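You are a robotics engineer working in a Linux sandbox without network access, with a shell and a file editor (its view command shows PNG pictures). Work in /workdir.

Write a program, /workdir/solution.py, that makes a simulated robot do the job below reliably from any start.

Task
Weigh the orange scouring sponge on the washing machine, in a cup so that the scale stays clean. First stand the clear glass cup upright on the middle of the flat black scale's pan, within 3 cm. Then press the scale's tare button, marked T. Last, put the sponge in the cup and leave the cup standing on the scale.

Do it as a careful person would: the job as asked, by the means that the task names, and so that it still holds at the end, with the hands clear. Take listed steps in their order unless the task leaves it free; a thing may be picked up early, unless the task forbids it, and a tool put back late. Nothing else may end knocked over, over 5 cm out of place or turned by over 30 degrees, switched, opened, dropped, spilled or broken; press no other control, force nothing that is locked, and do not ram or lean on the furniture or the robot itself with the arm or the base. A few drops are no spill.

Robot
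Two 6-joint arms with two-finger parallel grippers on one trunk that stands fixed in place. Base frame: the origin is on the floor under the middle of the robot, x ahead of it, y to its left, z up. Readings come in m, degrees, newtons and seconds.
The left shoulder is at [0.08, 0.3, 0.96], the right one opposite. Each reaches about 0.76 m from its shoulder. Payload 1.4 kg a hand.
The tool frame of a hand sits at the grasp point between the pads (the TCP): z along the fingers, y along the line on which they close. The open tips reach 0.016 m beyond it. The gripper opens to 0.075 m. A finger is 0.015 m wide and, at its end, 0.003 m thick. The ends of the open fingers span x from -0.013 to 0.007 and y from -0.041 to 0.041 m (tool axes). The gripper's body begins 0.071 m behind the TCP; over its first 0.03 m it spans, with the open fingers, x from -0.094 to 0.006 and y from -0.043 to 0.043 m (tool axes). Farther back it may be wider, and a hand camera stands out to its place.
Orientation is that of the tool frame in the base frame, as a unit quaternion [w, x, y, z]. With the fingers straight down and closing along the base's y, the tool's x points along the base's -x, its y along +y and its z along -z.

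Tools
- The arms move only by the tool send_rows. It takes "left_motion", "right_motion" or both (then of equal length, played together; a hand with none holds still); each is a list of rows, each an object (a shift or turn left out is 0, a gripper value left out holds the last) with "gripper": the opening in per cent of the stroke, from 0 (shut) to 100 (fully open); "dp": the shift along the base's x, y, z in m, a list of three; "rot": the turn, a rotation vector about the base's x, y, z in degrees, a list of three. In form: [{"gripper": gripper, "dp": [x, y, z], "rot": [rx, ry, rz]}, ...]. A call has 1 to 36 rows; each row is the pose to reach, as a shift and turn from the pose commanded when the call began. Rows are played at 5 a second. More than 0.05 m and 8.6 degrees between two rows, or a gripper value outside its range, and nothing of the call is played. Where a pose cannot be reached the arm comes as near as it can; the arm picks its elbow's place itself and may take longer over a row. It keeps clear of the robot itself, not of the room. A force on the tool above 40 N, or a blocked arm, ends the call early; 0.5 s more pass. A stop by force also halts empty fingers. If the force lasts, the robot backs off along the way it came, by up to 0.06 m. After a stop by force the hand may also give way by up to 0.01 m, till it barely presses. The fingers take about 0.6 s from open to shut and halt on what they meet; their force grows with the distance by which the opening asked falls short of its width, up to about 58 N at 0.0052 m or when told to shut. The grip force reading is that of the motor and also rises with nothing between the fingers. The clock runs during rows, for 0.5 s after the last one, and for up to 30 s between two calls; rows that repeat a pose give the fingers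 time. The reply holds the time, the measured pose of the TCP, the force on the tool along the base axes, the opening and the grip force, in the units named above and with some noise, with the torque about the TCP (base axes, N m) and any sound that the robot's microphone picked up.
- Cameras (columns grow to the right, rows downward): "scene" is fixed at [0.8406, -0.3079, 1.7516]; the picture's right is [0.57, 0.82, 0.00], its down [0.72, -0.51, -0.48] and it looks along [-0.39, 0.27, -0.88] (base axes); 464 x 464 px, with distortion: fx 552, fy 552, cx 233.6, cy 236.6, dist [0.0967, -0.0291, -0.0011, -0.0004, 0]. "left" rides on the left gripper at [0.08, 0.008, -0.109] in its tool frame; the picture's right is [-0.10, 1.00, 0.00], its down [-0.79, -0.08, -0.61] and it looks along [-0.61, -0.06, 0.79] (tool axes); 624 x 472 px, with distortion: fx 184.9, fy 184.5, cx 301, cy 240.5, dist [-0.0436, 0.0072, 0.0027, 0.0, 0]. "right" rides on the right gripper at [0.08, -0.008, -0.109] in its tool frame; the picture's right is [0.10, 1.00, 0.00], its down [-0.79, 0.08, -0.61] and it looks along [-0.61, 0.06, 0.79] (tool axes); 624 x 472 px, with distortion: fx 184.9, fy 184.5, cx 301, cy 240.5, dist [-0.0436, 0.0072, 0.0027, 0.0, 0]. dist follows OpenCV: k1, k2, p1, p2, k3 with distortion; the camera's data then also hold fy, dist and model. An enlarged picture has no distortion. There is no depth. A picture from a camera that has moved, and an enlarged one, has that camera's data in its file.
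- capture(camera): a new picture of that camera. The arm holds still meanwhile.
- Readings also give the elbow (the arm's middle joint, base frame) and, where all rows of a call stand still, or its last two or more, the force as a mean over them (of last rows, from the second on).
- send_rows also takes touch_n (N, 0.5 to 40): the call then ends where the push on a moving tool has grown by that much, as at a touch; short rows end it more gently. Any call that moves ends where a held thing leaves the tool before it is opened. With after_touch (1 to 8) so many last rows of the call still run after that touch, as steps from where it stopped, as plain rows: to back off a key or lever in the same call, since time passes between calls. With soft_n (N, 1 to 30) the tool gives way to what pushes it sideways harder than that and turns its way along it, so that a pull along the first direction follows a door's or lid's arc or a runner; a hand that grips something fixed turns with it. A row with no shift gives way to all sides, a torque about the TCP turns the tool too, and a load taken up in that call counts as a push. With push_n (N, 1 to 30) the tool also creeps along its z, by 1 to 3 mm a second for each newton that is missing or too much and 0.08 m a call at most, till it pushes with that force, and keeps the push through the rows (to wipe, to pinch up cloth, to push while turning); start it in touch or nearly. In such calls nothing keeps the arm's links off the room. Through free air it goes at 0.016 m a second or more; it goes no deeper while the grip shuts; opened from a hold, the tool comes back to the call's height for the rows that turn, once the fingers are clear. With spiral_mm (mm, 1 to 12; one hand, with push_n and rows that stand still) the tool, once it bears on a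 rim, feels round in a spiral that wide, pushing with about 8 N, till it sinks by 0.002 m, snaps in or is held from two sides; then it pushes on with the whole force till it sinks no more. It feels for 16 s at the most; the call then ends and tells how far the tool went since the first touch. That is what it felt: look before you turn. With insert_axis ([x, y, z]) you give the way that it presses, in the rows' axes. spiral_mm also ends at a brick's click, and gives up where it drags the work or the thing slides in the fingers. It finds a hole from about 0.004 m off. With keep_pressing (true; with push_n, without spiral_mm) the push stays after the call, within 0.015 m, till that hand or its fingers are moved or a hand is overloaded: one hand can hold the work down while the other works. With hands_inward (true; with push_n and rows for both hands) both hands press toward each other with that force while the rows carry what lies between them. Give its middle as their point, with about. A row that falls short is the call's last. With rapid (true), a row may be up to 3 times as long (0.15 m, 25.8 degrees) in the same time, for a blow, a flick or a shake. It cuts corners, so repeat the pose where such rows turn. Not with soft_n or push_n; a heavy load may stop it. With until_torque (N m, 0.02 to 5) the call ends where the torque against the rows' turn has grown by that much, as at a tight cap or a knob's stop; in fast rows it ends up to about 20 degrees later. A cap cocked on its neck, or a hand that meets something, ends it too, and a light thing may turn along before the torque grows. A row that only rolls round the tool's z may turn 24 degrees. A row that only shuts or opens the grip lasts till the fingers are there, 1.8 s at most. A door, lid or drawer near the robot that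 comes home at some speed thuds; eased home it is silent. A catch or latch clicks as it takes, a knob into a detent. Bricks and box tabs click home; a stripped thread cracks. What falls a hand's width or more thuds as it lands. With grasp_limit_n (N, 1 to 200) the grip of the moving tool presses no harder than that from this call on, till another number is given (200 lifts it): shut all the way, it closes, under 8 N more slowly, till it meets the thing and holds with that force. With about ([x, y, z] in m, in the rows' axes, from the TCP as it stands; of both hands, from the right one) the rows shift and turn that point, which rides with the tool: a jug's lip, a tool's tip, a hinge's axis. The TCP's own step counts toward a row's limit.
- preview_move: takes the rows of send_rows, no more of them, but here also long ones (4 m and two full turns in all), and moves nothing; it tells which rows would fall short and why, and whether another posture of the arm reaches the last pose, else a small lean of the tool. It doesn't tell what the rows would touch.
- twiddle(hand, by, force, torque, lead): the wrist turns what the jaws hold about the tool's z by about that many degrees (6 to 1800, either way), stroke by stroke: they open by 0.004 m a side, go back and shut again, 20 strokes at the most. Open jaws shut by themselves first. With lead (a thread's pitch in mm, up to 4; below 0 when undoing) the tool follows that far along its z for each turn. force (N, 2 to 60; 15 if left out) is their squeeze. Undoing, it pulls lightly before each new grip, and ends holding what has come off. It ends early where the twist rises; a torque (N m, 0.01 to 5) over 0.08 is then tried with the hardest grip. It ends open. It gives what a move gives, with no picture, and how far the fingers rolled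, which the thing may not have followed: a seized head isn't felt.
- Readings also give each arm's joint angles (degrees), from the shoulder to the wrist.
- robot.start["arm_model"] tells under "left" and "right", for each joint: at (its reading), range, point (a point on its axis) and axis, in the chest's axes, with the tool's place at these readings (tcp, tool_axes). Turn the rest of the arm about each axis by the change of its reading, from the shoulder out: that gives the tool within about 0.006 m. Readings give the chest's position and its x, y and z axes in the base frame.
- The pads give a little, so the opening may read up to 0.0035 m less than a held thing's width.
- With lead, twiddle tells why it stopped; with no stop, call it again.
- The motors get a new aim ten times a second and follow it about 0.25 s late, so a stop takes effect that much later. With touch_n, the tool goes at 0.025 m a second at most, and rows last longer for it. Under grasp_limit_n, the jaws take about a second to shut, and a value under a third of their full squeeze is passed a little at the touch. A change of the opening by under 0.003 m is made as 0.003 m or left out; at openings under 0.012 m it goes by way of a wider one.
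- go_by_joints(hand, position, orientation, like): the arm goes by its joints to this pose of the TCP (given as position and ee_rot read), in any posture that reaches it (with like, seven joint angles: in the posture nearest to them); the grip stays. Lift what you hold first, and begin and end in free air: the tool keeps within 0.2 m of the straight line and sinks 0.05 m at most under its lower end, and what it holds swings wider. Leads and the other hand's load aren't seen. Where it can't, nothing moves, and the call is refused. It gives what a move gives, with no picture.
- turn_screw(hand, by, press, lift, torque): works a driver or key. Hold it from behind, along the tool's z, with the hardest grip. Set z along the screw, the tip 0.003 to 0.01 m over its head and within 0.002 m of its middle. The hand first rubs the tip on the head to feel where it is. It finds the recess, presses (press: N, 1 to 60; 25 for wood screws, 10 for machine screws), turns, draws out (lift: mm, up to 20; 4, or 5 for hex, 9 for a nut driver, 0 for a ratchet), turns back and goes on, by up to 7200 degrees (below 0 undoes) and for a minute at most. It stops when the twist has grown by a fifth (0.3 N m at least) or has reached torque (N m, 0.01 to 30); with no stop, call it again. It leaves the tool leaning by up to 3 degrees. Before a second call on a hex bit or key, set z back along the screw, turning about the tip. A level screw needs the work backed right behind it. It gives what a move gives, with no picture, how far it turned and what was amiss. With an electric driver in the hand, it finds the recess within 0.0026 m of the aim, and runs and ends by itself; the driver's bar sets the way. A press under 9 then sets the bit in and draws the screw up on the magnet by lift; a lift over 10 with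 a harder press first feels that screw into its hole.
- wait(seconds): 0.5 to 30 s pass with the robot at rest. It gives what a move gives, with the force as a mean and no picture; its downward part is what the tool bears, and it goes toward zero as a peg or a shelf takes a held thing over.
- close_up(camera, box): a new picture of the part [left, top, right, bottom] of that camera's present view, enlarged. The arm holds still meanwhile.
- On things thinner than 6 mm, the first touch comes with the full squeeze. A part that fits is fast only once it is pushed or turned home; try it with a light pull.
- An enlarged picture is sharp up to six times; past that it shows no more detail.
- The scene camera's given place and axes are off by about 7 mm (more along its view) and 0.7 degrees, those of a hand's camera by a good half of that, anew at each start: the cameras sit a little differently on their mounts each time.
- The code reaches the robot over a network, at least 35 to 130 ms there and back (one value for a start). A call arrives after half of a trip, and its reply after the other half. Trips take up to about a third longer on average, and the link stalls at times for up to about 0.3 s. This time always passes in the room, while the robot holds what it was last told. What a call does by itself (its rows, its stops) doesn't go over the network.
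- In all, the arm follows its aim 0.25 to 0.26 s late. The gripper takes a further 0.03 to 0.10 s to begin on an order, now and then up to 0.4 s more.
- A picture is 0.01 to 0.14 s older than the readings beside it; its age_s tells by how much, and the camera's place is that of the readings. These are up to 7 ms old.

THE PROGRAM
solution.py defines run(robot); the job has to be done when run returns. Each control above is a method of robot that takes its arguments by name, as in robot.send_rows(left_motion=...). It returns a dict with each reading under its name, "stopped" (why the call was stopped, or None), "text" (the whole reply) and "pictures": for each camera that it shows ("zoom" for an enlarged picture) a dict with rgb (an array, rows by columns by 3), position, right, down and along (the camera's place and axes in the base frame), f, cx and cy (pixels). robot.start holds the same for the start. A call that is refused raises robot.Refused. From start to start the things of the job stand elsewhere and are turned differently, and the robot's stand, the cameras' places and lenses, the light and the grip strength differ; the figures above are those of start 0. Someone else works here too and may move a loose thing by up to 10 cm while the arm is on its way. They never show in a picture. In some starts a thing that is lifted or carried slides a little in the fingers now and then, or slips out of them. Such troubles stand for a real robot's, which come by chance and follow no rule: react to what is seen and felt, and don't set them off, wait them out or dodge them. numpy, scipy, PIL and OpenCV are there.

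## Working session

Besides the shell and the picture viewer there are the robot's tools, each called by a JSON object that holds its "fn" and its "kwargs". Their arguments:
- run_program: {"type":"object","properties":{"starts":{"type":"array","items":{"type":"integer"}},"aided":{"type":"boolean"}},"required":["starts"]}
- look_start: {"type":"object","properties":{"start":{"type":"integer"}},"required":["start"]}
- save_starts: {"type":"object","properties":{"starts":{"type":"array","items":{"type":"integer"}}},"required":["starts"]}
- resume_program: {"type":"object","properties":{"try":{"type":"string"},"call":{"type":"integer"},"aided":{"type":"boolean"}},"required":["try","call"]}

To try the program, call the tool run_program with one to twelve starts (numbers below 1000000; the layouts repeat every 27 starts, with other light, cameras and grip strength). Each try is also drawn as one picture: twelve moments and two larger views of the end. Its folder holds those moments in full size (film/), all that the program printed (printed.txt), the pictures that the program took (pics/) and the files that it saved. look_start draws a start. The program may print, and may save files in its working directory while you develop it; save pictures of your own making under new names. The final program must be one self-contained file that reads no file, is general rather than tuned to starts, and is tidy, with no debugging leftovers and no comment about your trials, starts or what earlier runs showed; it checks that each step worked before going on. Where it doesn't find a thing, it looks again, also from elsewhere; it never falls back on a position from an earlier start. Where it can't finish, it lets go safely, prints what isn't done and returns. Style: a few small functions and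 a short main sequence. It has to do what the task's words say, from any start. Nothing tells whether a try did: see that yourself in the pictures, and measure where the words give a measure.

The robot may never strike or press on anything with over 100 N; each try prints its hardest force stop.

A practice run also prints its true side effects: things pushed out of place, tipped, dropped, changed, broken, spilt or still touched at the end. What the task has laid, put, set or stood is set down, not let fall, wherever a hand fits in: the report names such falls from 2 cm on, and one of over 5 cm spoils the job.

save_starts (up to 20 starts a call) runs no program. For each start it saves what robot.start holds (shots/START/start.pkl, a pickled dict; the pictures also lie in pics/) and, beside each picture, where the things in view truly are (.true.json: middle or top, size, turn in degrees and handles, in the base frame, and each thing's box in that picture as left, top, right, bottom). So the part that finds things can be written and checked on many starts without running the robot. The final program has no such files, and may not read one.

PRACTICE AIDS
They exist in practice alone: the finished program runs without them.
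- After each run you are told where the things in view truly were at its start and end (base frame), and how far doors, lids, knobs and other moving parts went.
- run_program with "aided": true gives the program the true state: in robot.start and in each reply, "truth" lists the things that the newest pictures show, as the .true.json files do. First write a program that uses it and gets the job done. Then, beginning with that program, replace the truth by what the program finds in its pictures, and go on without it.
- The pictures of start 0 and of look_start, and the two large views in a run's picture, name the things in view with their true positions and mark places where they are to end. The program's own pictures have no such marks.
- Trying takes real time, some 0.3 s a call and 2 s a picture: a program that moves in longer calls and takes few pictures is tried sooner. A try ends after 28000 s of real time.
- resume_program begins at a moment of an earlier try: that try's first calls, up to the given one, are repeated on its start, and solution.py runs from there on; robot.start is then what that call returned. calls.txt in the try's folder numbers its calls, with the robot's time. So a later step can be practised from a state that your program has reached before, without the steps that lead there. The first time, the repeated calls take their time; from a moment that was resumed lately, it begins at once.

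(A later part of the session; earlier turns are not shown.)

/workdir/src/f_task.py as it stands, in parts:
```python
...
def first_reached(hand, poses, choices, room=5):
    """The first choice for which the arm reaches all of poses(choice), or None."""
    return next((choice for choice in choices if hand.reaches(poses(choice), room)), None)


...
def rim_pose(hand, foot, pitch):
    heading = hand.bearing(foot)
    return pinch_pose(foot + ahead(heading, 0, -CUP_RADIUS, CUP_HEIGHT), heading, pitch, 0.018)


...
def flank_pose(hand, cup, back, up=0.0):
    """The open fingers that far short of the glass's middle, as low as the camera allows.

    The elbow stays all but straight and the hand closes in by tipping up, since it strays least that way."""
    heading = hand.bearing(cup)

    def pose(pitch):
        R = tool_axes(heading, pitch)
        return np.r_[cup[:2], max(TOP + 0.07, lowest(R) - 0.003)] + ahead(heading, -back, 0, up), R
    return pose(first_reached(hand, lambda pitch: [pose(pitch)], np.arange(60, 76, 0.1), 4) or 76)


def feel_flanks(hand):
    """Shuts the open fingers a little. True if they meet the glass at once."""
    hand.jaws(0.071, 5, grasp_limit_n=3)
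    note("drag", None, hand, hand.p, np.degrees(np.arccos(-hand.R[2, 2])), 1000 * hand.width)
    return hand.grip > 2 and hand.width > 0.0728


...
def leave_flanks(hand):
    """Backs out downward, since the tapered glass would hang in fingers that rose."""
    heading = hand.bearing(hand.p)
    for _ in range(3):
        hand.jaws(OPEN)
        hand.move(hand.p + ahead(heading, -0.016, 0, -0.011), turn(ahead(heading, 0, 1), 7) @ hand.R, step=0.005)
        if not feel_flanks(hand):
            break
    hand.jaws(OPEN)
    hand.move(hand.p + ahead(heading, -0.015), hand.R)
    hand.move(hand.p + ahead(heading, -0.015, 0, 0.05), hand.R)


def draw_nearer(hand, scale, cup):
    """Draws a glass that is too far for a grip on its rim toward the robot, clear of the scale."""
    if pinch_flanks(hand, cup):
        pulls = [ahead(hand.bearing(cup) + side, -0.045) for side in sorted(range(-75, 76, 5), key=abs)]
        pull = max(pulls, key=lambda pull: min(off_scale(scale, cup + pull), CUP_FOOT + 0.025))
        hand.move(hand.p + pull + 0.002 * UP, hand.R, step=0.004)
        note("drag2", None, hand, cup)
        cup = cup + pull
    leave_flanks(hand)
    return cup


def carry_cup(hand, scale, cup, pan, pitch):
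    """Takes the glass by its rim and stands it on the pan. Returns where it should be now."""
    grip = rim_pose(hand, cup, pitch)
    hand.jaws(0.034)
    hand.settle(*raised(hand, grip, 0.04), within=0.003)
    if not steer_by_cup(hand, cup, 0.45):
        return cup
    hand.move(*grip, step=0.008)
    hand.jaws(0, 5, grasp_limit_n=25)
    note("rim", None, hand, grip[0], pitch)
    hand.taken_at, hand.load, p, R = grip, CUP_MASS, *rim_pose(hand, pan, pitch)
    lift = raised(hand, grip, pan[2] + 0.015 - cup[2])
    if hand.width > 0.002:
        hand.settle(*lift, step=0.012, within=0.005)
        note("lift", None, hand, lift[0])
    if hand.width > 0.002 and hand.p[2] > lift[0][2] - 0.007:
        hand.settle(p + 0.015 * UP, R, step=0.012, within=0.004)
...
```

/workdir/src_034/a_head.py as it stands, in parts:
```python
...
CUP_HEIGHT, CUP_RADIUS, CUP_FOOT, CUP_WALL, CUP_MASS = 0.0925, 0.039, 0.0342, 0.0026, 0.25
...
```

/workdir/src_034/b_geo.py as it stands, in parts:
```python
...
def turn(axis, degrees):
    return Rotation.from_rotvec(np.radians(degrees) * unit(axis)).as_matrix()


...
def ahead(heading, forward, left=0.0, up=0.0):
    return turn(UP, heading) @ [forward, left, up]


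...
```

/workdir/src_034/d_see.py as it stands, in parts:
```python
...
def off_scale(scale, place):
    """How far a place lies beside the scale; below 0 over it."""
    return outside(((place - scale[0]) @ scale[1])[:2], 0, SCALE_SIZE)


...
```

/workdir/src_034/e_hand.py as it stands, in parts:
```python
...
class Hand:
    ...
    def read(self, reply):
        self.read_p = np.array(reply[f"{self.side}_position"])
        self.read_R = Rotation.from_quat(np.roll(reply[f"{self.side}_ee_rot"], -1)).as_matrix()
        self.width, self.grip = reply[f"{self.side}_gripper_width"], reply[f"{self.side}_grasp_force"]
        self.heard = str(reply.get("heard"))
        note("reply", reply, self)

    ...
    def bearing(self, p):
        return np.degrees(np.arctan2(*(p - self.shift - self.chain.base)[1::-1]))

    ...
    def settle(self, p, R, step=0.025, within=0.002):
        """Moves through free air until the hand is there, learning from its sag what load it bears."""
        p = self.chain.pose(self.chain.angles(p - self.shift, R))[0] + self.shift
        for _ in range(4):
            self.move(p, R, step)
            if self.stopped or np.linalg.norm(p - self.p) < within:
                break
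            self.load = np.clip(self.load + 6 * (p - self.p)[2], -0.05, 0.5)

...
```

```bash
cd /workdir && cat dev/sum.py; ls; ls runs | tail -30
```

```text
import sys,glob,re,numpy as np
# compact view of runs: tag sequence, stops, side contact
for d in sorted(glob.glob(f'/workdir/runs/{sys.argv[1]}_start*'),key=lambda d:int(d.split('start')[-1])):
    try: L=open(d+'/notes.txt').read().splitlines()
    except Exception: print(d,'no notes'); continue
    out=[]
    for l in L:
        w=l.split()
        if w[0]=='!': out.append('['+('click' if 'click' in l else 'thud' if 'thud' in l else ('left%s'%w[-1]) if 'left the' in l else 'BLOCK' if 'blocked' in l else l[4:60])+']')
        elif w[0]=='cup' and float(w[2])<.48: out.append('c'+w[2][1:])
        elif w[0]=='locate' and float(w[2])<.62: out.append('L'+w[2][1:])
        elif w[0]=='mount' and float(w[2])<.75: out.append('M'+w[2][1:])
        elif w[0]=='sponge' and (float(w[2])<.8 or float(w[3])<.7): out.append(f's{w[1]}{w[2]}/{w[3]}')
        elif w[0]=='rim': out.append(f'rim{w[2][:-2]}w{w[6]}')
        elif w[0] in('drag','drag2','carry','press','sgrip','poke','cups'): out.append(w[0])
        elif w[0] in('into','turn') and '|' in l: out.append(w[0][0]+'('+l.split('| sp ')[1].split()[0]+')'+('' if w[-1]=='0' else 'T'+w[-1]))
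        elif w[0] in('into','turn'): out.append(w[0][0])
        elif w[0]=='fill': out.append(f'fill{w[2]}/{w[3]}')
    side=[l.split()[1] for l in open(d+'/trace.txt') if abs(float(re.search(r'dq \[(.*?)\]',l).group(1).split()[0]))>1.5]
    print(d.split('_')[-1],' '.join(out),'SIDE '+','.join(side) if side else '')
dev
mk.sh
pics
runs
shots
solution.py
src
src_028
src_034
src_ctx3
src_ctx5
start0
027_start1
027_start14
027_start18
028_start14
028_start20
028_start3
029_start0
029_start1
029_start10
029_start15
029_start17
029_start19
029_start21
029_start25
029_start26
029_start4
030_start17
030_start26
031_start0
031_start10
031_start17
031_start26
032_start0
032_start26
033_start26
033_start27
034_start0
034_start18
034_start25
034_start26
```

```bash
cd /workdir && python3 - <<'E'
import re
p='src/f_task.py'; s=open(p).read()
def rep(a,b):
    global s
    assert s.count(a)==1,(a,s.count(a)); s=s.replace(a,b)
rep("hand.width > 0.0728","hand.width > 0.0723")
rep("turn(ahead(heading, 0, 1), 7) @ hand.R","turn(ahead(heading, 0, 1), 4.5) @ hand.R")
rep("""        pulls = [ahead(hand.bearing(cup) + side, -0.045) for side in sorted(range(-75, 76, 5), key=abs)]
        pull = max(pulls, key=lambda pull: min(off_scale(scale, cup + pull), CUP_FOOT + 0.025))
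""","""        heading = hand.bearing(cup)
        way = first_reached(hand, lambda way: [rim_pose(hand, cup - ahead(heading, way), 55)], np.arange(0.03, 0.07, 0.005))
        pulls = [ahead(heading + side, -(way or 0.07)) for side in sorted(range(-75, 76, 5), key=abs)]
        pull = max(pulls, key=lambda pull: min(off_scale(scale, cup + pull), CUP_FOOT + 0.03))
""")
rep("grasp_limit_n=25","grasp_limit_n=45")
rep("heading, pitch, 0.018)","heading, pitch, 0.021)")
open(p,'w').write(s)
p='src/e_hand.py'; s=open(p).read()
rep("self.load + 6 * (p - self.p)[2]","self.load + 4.5 * (p - self.p)[2]")
open(p,'w').write(s)
p='dev/sum.py'; s=open(p).read()
s=s[:s.index("    side=[")]+"    print(d.split('_')[-1],' '.join(out))\n"
open(p,'w').write(s)
E
bash mk.sh dbg
```

```text
996 solution.py
```

{"fn": "run_program", "kwargs": {"starts": [26,5,9,22,24,2], "aided": true}}

```text
start 26: the program ran to its end; ended at 282 s after 198 calls; force stops 0; side effects: none; picture: runs/035_start26/film.png
truly, at the start (base frame, m): tumbler middle [0.78, -0.04, 0.896], turned 105.0 degrees; kitchen scale pan top [0.6, -0.147, 0.868], turned -135.0 degrees; kitchen scale tare button middle [0.487, -0.112, 0.869], slid to -0.0 (shut 0.0, open 0.002); scouring sponge middle [0.5, -0.255, 0.884]; tumbler top [0.78, -0.04, 0.862], turned 105.0 degrees; hand soap bottle middle [0.461, -0.359, 0.922], turned -135.0 degrees; soap basket middle [0.5, -0.257, 0.88], turned -123.0 degrees; hand soap pump middle [0.448, -0.372, 1.025], slid to -0.0 (shut 0.0, open 0.013); washing powder box middle [0.527, -0.416, 0.956], turned -135.0 degrees; kitchen scale middle [0.587, -0.134, 0.859], turned -135.0 degrees; washing machine programme dial middle [0.463, -0.031, 0.768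], turned to 0.0 degrees (shut 0.0, open 300.0); rag box middle [0.693, -0.46, 0.951], turned -135.0 degrees; detergent drawer middle [0.644, 0.068, 0.767], slid to -0.0 (shut 0.0, open 0.13)
truly, at the end (base frame, m): tumbler middle [0.606, -0.147, 0.914], turned 82.0 degrees; kitchen scale pan top [0.599, -0.148, 0.868], turned -135.0 degrees; kitchen scale tare button middle [0.487, -0.113, 0.869], slid to -0.0 (shut 0.0, open 0.002); scouring sponge middle [0.605, -0.146, 0.923]; tumbler top [0.606, -0.147, 0.88], turned 82.0 degrees; hand soap pump middle [0.448, -0.372, 1.025], slid to -0.0 (shut 0.0, open 0.013); hand soap bottle middle [0.461, -0.359, 0.922], turned -135.0 degrees; washing machine start button middle [0.288, -0.211, 0.776], slid to -0.0 (shut 0.0, open 0.004); soap basket middle [0.5, -0.257, 0.88], turned -123.0 degrees; washing powder box middle [0.527, -0.416, 0.956], turned -135.0 degrees; kitchen scale middle [0.586, -0.135, 0.859], turned -135.0 degrees; washing machine programme dial middle [0.463, -0.031, 0.768], turned to 0.0 degrees (shut 0.0, open 300.0)
truly, parts that move: kitchen scale tare button slides from 0 (shut) to 2 (open) mm: -0 at the start, -0 to 2 on the way, -0 at the end; hand soap pump slides from 0 (shut) to 13 (open) mm: -0 at the start, -0 to -0 on the way, -0 at the end; washing machine programme dial turns from 0 (shut) to 300 (open) degrees: 0 at the start, 0 to 0 on the way, 0 at the end; detergent drawer slides from 0 (shut) to 130 (open) mm: -0 at the start, -0 to -0 on the way, -0 at the end; washing machine door turns from 0 (shut) to 92 (open) degrees: -0 at the start, -0 to -0 on the way, -0 at the end; washing machine start button slides from 0 (shut) to 4 (open) mm: -0 at the start, -0 to -0 on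 the way, -0 at the end
Done: the sponge is in the glass on the tared scale.

start 5: the program ran to its end; ended at 217 s after 148 calls; force stops 0; side effects: none; picture: runs/035_start5/film.png
truly, at the start (base frame, m): tumbler middle [0.686, 0.04, 0.896], turned 69.0 degrees; kitchen scale pan top [0.6, -0.147, 0.868], turned -135.0 degrees; kitchen scale tare button middle [0.487, -0.112, 0.869], slid to -0.0 (shut 0.0, open 0.002); scouring sponge middle [0.5, -0.255, 0.884]; tumbler top [0.686, 0.04, 0.862], turned 69.0 degrees; washing machine start button middle [0.288, -0.211, 0.776], slid to -0.0 (shut 0.0, open 0.004); hand soap bottle middle [0.461, -0.359, 0.922], turned -135.0 degrees; soap basket middle [0.5, -0.257, 0.88], turned -123.0 degrees; hand soap pump middle [0.448, -0.372, 1.025], slid to -0.0 (shut 0.0, open 0.013); washing powder box middle [0.527, -0.416, 0.956], turned -135.0 degrees; kitchen scale middle [0.587, -0.134, 0.859], turned -135.0 degrees; washing machine programme dial middle [0.463, -0.031, 0.768], turned to 0.0 degrees (shut 0.0, open 300.0); rag box middle [0.693, -0.46, 0.951], turned -135.0 degrees; detergent drawer middle [0.644, 0.068, 0.767], slid to -0.0 (shut 0.0, open 0.13)
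truly, at the end (base frame, m): tumbler middle [0.604, -0.147, 0.914], turned 48.0 degrees; kitchen scale pan top [0.599, -0.148, 0.868], turned -135.0 degrees; kitchen scale tare button middle [0.486, -0.114, 0.869], slid to -0.0 (shut 0.0, open 0.002); scouring sponge middle [0.604, -0.148, 0.925]; tumbler top [0.604, -0.147, 0.88], turned 48.0 degrees; hand soap pump middle [0.448, -0.372, 1.025], slid to -0.0 (shut 0.0, open 0.013); hand soap bottle middle [0.461, -0.359, 0.922], turned -135.0 degrees; washing machine start button middle [0.288, -0.211, 0.776], slid to -0.0 (shut 0.0, open 0.004); soap basket middle [0.5, -0.257, 0.88], turned -123.0 degrees; washing powder box middle [0.527, -0.416, 0.956], turned -135.0 degrees; kitchen scale middle [0.586, -0.135, 0.859], turned -135.0 degrees; washing machine programme dial middle [0.463, -0.031, 0.768], turned to 0.0 degrees (shut 0.0, open 300.0)
truly, parts that move: kitchen scale tare button slides from 0 (shut) to 2 (open) mm: -0 at the start, -0 to 2 on the way, -0 at the end; washing machine start button slides from 0 (shut) to 4 (open) mm: -0 at the start, -0 to -0 on the way, -0 at the end; hand soap pump slides from 0 (shut) to 13 (open) mm: -0 at the start, -0 to -0 on the way, -0 at the end; washing machine programme dial turns from 0 (shut) to 300 (open) degrees: 0 at the start, 0 to 0 on the way, 0 at the end; detergent drawer slides from 0 (shut) to 130 (open) mm: -0 at the start, -0 to -0 on the way, -0 at the end; washing machine door turns from 0 (shut) to 92 (open) degrees: -0 at the start, -0 to -0 on the way, -0 at the end
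Done: the sponge is in the glass on the tared scale.

start 9: the program ran to its end; ended at 182 s after 132 calls; force stops 0; side effects: none; picture: runs/035_start9/film.png
truly, at the start (base frame, m): tumbler middle [0.701, 0.006, 0.896], turned -50.0 degrees; kitchen scale pan top [0.6, -0.147, 0.868], turned -135.0 degrees; kitchen scale tare button middle [0.487, -0.112, 0.869], slid to -0.0 (shut 0.0, open 0.002); scouring sponge middle [0.5, -0.255, 0.884]; tumbler top [0.701, 0.006, 0.862], turned -50.0 degrees; hand soap bottle middle [0.461, -0.359, 0.922], turned -135.0 degrees; soap basket middle [0.5, -0.257, 0.88], turned -123.0 degrees; hand soap pump middle [0.448, -0.372, 1.025], slid to -0.0 (shut 0.0, open 0.013); washing powder box middle [0.527, -0.416, 0.956], turned -135.0 degrees; kitchen scale middle [0.587, -0.134, 0.859], turned -135.0 degrees; washing machine programme dial middle [0.463, -0.031, 0.768], turned to 0.0 degrees (shut 0.0, open 300.0); rag box middle [0.693, -0.46, 0.951], turned -135.0 degrees; detergent drawer middle [0.644, 0.068, 0.767], slid to -0.0 (shut 0.0, open 0.13)
truly, at the end (base frame, m): tumbler middle [0.611, -0.148, 0.914], turned -74.0 degrees; kitchen scale pan top [0.6, -0.147, 0.868], turned -135.0 degrees; kitchen scale tare button middle [0.487, -0.112, 0.869], slid to -0.0 (shut 0.0, open 0.002); scouring sponge middle [0.61, -0.147, 0.921]; tumbler top [0.611, -0.148, 0.88], turned -74.0 degrees; hand soap pump middle [0.448, -0.372, 1.025], slid to -0.0 (shut 0.0, open 0.013); hand soap bottle middle [0.461, -0.359, 0.922], turned -135.0 degrees; soap basket middle [0.5, -0.257, 0.88], turned -123.0 degrees; washing powder box middle [0.527, -0.416, 0.956], turned -135.0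 degrees; washing machine start button middle [0.288, -0.211, 0.776], slid to -0.0 (shut 0.0, open 0.004); kitchen scale middle [0.587, -0.134, 0.859], turned -135.0 degrees; washing machine programme dial middle [0.463, -0.031, 0.768], turned to 0.0 degrees (shut 0.0, open 300.0); rag box middle [0.693, -0.46, 0.951], turned -135.0 degrees
truly, parts that move: kitchen scale tare button slides from 0 (shut) to 2 (open) mm: -0 at the start, -0 to 2 on the way, -0 at the end; hand soap pump slides from 0 (shut) to 13 (open) mm: -0 at the start, -0 to -0 on the way, -0 at the end; washing machine programme dial turns from 0 (shut) to 300 (open) degrees: 0 at the start, 0 to 0 on the way, 0 at the end; detergent drawer slides from 0 (shut) to 130 (open) mm: -0 at the start, -0 to -0 on the way, -0 at the end; washing machine start button slides from 0 (shut) to 4 (open) mm: -0 at the start, -0 to -0 on the way, -0 at the end; washing machine door turns from 0 (shut) to 92 (open) degrees: -0 at the start, -0 to -0 on the way, -0 at the end
Done: the sponge is in the glass on the tared scale.

start 22: the program ran to its end; ended at 216 s after 155 calls; force stops 0; side effects: none; picture: runs/035_start22/film.png
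truly, at the start (base frame, m): tumbler middle [0.692, 0.019, 0.896], turned 143.0 degrees; kitchen scale pan top [0.6, -0.147, 0.868], turned -135.0 degrees; kitchen scale tare button middle [0.487, -0.112, 0.869], slid to -0.0 (shut 0.0, open 0.002); scouring sponge middle [0.5, -0.255, 0.884]; tumbler top [0.692, 0.019, 0.862], turned 143.0 degrees; hand soap bottle middle [0.461, -0.359, 0.922], turned -135.0 degrees; soap basket middle [0.5, -0.257, 0.88], turned -123.0 degrees; hand soap pump middle [0.448, -0.372, 1.025], slid to -0.0 (shut 0.0, open 0.013); washing powder box middle [0.527, -0.416, 0.956], turned -135.0 degrees; kitchen scale middle [0.587, -0.134, 0.859], turned -135.0 degrees; washing machine programme dial middle [0.463, -0.031, 0.768], turned to 0.0 degrees (shut 0.0, open 300.0); rag box middle [0.693, -0.46, 0.951], turned -135.0 degrees; detergent drawer middle [0.644, 0.068, 0.767], slid to -0.0 (shut 0.0, open 0.13)
truly, at the end (base frame, m): tumbler middle [0.611, -0.149, 0.914], turned 116.0 degrees; kitchen scale pan top [0.6, -0.147, 0.868], turned -135.0 degrees; kitchen scale tare button middle [0.487, -0.113, 0.869], slid to -0.0 (shut 0.0, open 0.002); scouring sponge middle [0.61, -0.149, 0.92]; tumbler top [0.611, -0.149, 0.88], turned 116.0 degrees; hand soap pump middle [0.448, -0.372, 1.025], slid to -0.0 (shut 0.0, open 0.013); hand soap bottle middle [0.461, -0.359, 0.922], turned -135.0 degrees; washing machine start button middle [0.288, -0.211, 0.776], slid to -0.0 (shut 0.0, open 0.004); soap basket middle [0.5, -0.257, 0.88], turned -123.0 degrees; washing powder box middle [0.527, -0.416, 0.956], turned -135.0 degrees; kitchen scale middle [0.587, -0.134, 0.859], turned -135.0 degrees; washing machine programme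 dial middle [0.463, -0.031, 0.768], turned to 0.0 degrees (shut 0.0, open 300.0)
truly, parts that move: kitchen scale tare button slides from 0 (shut) to 2 (open) mm: -0 at the start, -0 to 2 on the way, -0 at the end; hand soap pump slides from 0 (shut) to 13 (open) mm: -0 at the start, -0 to -0 on the way, -0 at the end; washing machine programme dial turns from 0 (shut) to 300 (open) degrees: 0 at the start, 0 to 0 on the way, 0 at the end; detergent drawer slides from 0 (shut) to 130 (open) mm: -0 at the start, -0 to -0 on the way, -0 at the end; washing machine door turns from 0 (shut) to 92 (open) degrees: -0 at the start, -0 to -0 on the way, -0 at the end; washing machine start button slides from 0 (shut) to 4 (open) mm: -0 at the start, -0 to -0 on the way, -0 at the end
Done: the sponge is in the glass on the tared scale.

start 24: the program ran to its end; ended at 137 s after 92 calls; force stops 0; side effects: none; picture: runs/035_start24/film.png
truly, at the start (base frame, m): tumbler middle [0.689, -0.019, 0.896], turned -133.0 degrees; kitchen scale pan top [0.6, -0.147, 0.868], turned -135.0 degrees; kitchen scale tare button middle [0.487, -0.112, 0.869], slid to -0.0 (shut 0.0, open 0.002); scouring sponge middle [0.5, -0.255, 0.884]; tumbler top [0.689, -0.019, 0.862], turned -133.0 degrees; hand soap bottle middle [0.461, -0.359, 0.922], turned -135.0 degrees; soap basket middle [0.5, -0.257, 0.88], turned -123.0 degrees; hand soap pump middle [0.448, -0.372, 1.025], slid to -0.0 (shut 0.0, open 0.013); washing powder box middle [0.527, -0.416, 0.956], turned -135.0 degrees; kitchen scale middle [0.587, -0.134, 0.859], turned -135.0 degrees; washing machine programme dial middle [0.463, -0.031, 0.768], turned to 0.0 degrees (shut 0.0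, open 300.0); rag box middle [0.693, -0.46, 0.951], turned -135.0 degrees; detergent drawer middle [0.644, 0.068, 0.767], slid to -0.0 (shut 0.0, open 0.13)
truly, at the end (base frame, m): tumbler middle [0.603, -0.146, 0.914], turned -143.0 degrees; kitchen scale pan top [0.6, -0.147, 0.868], turned -135.0 degrees; kitchen scale tare button middle [0.487, -0.112, 0.869], slid to -0.0 (shut 0.0, open 0.002); scouring sponge middle [0.602, -0.145, 0.92]; tumbler top [0.603, -0.146, 0.88], turned -143.0 degrees; hand soap pump middle [0.448, -0.372, 1.025], slid to -0.0 (shut 0.0, open 0.013); hand soap bottle middle [0.461, -0.359, 0.922], turned -135.0 degrees; washing machine start button middle [0.288, -0.211, 0.776], slid to -0.0 (shut 0.0, open 0.004); soap basket middle [0.5, -0.257, 0.88], turned -123.0 degrees; washing powder box middle [0.527, -0.416, 0.956], turned -135.0 degrees; kitchen scale middle [0.587, -0.134, 0.859], turned -135.0 degrees; washing machine programme dial middle [0.463, -0.031, 0.768], turned to 0.0 degrees (shut 0.0, open 300.0)
truly, parts that move: kitchen scale tare button slides from 0 (shut) to 2 (open) mm: -0 at the start, -0 to 2 on the way, -0 at the end; hand soap pump slides from 0 (shut) to 13 (open) mm: -0 at the start, -0 to -0 on the way, -0 at the end; washing machine programme dial turns from 0 (shut) to 300 (open) degrees: 0 at the start, 0 to 0 on the way, 0 at the end; detergent drawer slides from 0 (shut) to 130 (open) mm: -0 at the start, -0 to -0 on the way, -0 at the end; washing machine door turns from 0 (shut) to 92 (open) degrees: -0 at the start, -0 to -0 on the way, -0 at the end; washing machine start button slides from 0 (shut) to 4 (open) mm: -0 at the start, -0 to -0 on the way, -0 at the end
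Done: the sponge is in the glass on the tared scale.

start 2: the program ran to its end; ended at 142 s after 98 calls; force stops 0; side effects: none; picture: runs/035_start2/film.png
truly, at the start (base frame, m): tumbler middle [0.533, 0.514, 0.896], turned -44.0 degrees; kitchen scale pan top [0.528, 0.32, 0.868], turned -90.0 degrees; kitchen scale tare button middle [0.424, 0.265, 0.869], slid to -0.0 (shut 0.0, open 0.002); scouring sponge middle [0.534, 0.173, 0.884]; tumbler top [0.533, 0.514, 0.862], turned -44.0 degrees; washing machine programme dial middle [0.349, 0.305, 0.768], turned to 0.0 degrees (shut 0.0, open 300.0); kitchen scale middle [0.51, 0.32, 0.859], turned -90.0 degrees; detergent drawer middle [0.407, 0.503, 0.767], slid to -0.0 (shut 0.0, open 0.13); soap basket middle [0.535, 0.172, 0.88], turned -78.0 degrees; washing machine start button middle [0.353, 0.055, 0.776], slid to -0.0 (shut 0.0, open 0.004); hand soap bottle middle [0.58, 0.072, 0.922], turned -90.0 degrees; hand soap pump middle [0.58, 0.054, 1.025], slid to -0.0 (shut 0.0, open 0.013); washing powder box middle [0.667, 0.078, 0.956], turned -90.0 degrees; washing machine door middle [0.346, 0.304, 0.455], turned to -0.0 degrees (shut 0.0, open 92.0)
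truly, at the end (base frame, m): tumbler middle [0.529, 0.318, 0.914], turned -68.0 degrees; kitchen scale pan top [0.528, 0.32, 0.868], turned -90.0 degrees; kitchen scale tare button middle [0.424, 0.265, 0.869], slid to -0.0 (shut 0.0, open 0.002); scouring sponge middle [0.529, 0.317, 0.926]; tumbler top [0.529, 0.318, 0.88], turned -68.0 degrees; washing machine programme dial middle [0.349, 0.305, 0.768], turned to 0.0 degrees (shut 0.0, open 300.0); kitchen scale middle [0.51, 0.32, 0.859], turned -90.0 degrees; detergent drawer middle [0.407, 0.503, 0.767], slid to -0.0 (shut 0.0, open 0.13); soap basket middle [0.535, 0.172, 0.88], turned -78.0 degrees; washing machine start button middle [0.353, 0.055, 0.776], slid to -0.0 (shut 0.0, open 0.004); hand soap bottle middle [0.58, 0.072, 0.922], turned -90.0 degrees; hand soap pump middle [0.58, 0.054, 1.025], slid to -0.0 (shut 0.0, open 0.013)
truly, parts that move: kitchen scale tare button slides from 0 (shut) to 2 (open) mm: -0 at the start, -0 to 2 on the way, -0 at the end; washing machine programme dial turns from 0 (shut) to 300 (open) degrees: 0 at the start, 0 to 0 on the way, 0 at the end; detergent drawer slides from 0 (shut) to 130 (open) mm: -0 at the start, -0 to -0 on the way, -0 at the end; washing machine start button slides from 0 (shut) to 4 (open) mm: -0 at the start, -0 to -0 on the way, -0 at the end; hand soap pump slides from 0 (shut) to 13 (open) mm: -0 at the start, -0 to -0 on the way, -0 at the end; washing machine door turns from 0 (shut) to 92 (open) degrees: -0 at the start, -0 to -0 on the way, -0 at the end
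Done: the sponge is in the glass on the tared scale.
```

```bash
cd /workdir && python3 dev/sum.py 035; cp -r src src_035
```

```text
start2 cups rim25w5 carry [click] press fill0.0/0.0 sgrip i(1,1,11) fill0.29/0.14 t(3,0,12) t(16,-4,35) t(1,0,30) t(0,-1,-15) fill0.36/0.0
start5 cups drag drag2 drag drag drag c.44 cups rim48w7 [left0] carry c.35 rim43w6 carry [click] press fill0.0/0.0 sS0.52/1.0 sgrip i(2,0,11) fill0.2/0.13 t(3,0,12) t(16,-4,29) t(4,-1,20) t(3,-1,-7) fill0.35/0.0
start9 cups c.29 cups c.29 c.18 c.28 c.45 drag drag2 drag rim58w7 carry c.43 [click] press fill0.0/0.0 sgrip i(-2,0,15) fill0.19/0.14 t(3,-1,12) t(21,-10,38) t(5,-8,27) t(2,-5,-4) fill0.32/0.0
start22 cups c.35 drag c.35 drag c.41 c.43 drag drag2 drag rim57w11 carry c.33 [click] press fill0.0/0.0 [left20] sgrip i(3,1,12) fill0.2/0.14 t(3,0,12) t(16,-3,27) t(4,0,17) t(3,0,-8) fill0.35/0.0
start24 cups rim59w9 carry c.45 [click] press fill0.0/0.0 sgrip i(1,1,10) fill0.21/0.13 t(2,0,12) t(16,-5,31) t(2,-2,23) t(2,-1,-8) fill0.19/0.0
start26 cups c.2 drag c.06 cups c.42 c.39 c.44 drag drag2 drag c.44 c.46 drag drag drag2 drag drag drag rim56w9 carry c.34 rim35w5 carry [click] press fill0.0/0.0 sgrip i(3,0,10) fill0.21/0.14 t(3,0,12) t(17,1,29) t(5,5,16) t(2,4,-12) fill0.36/0.0
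```

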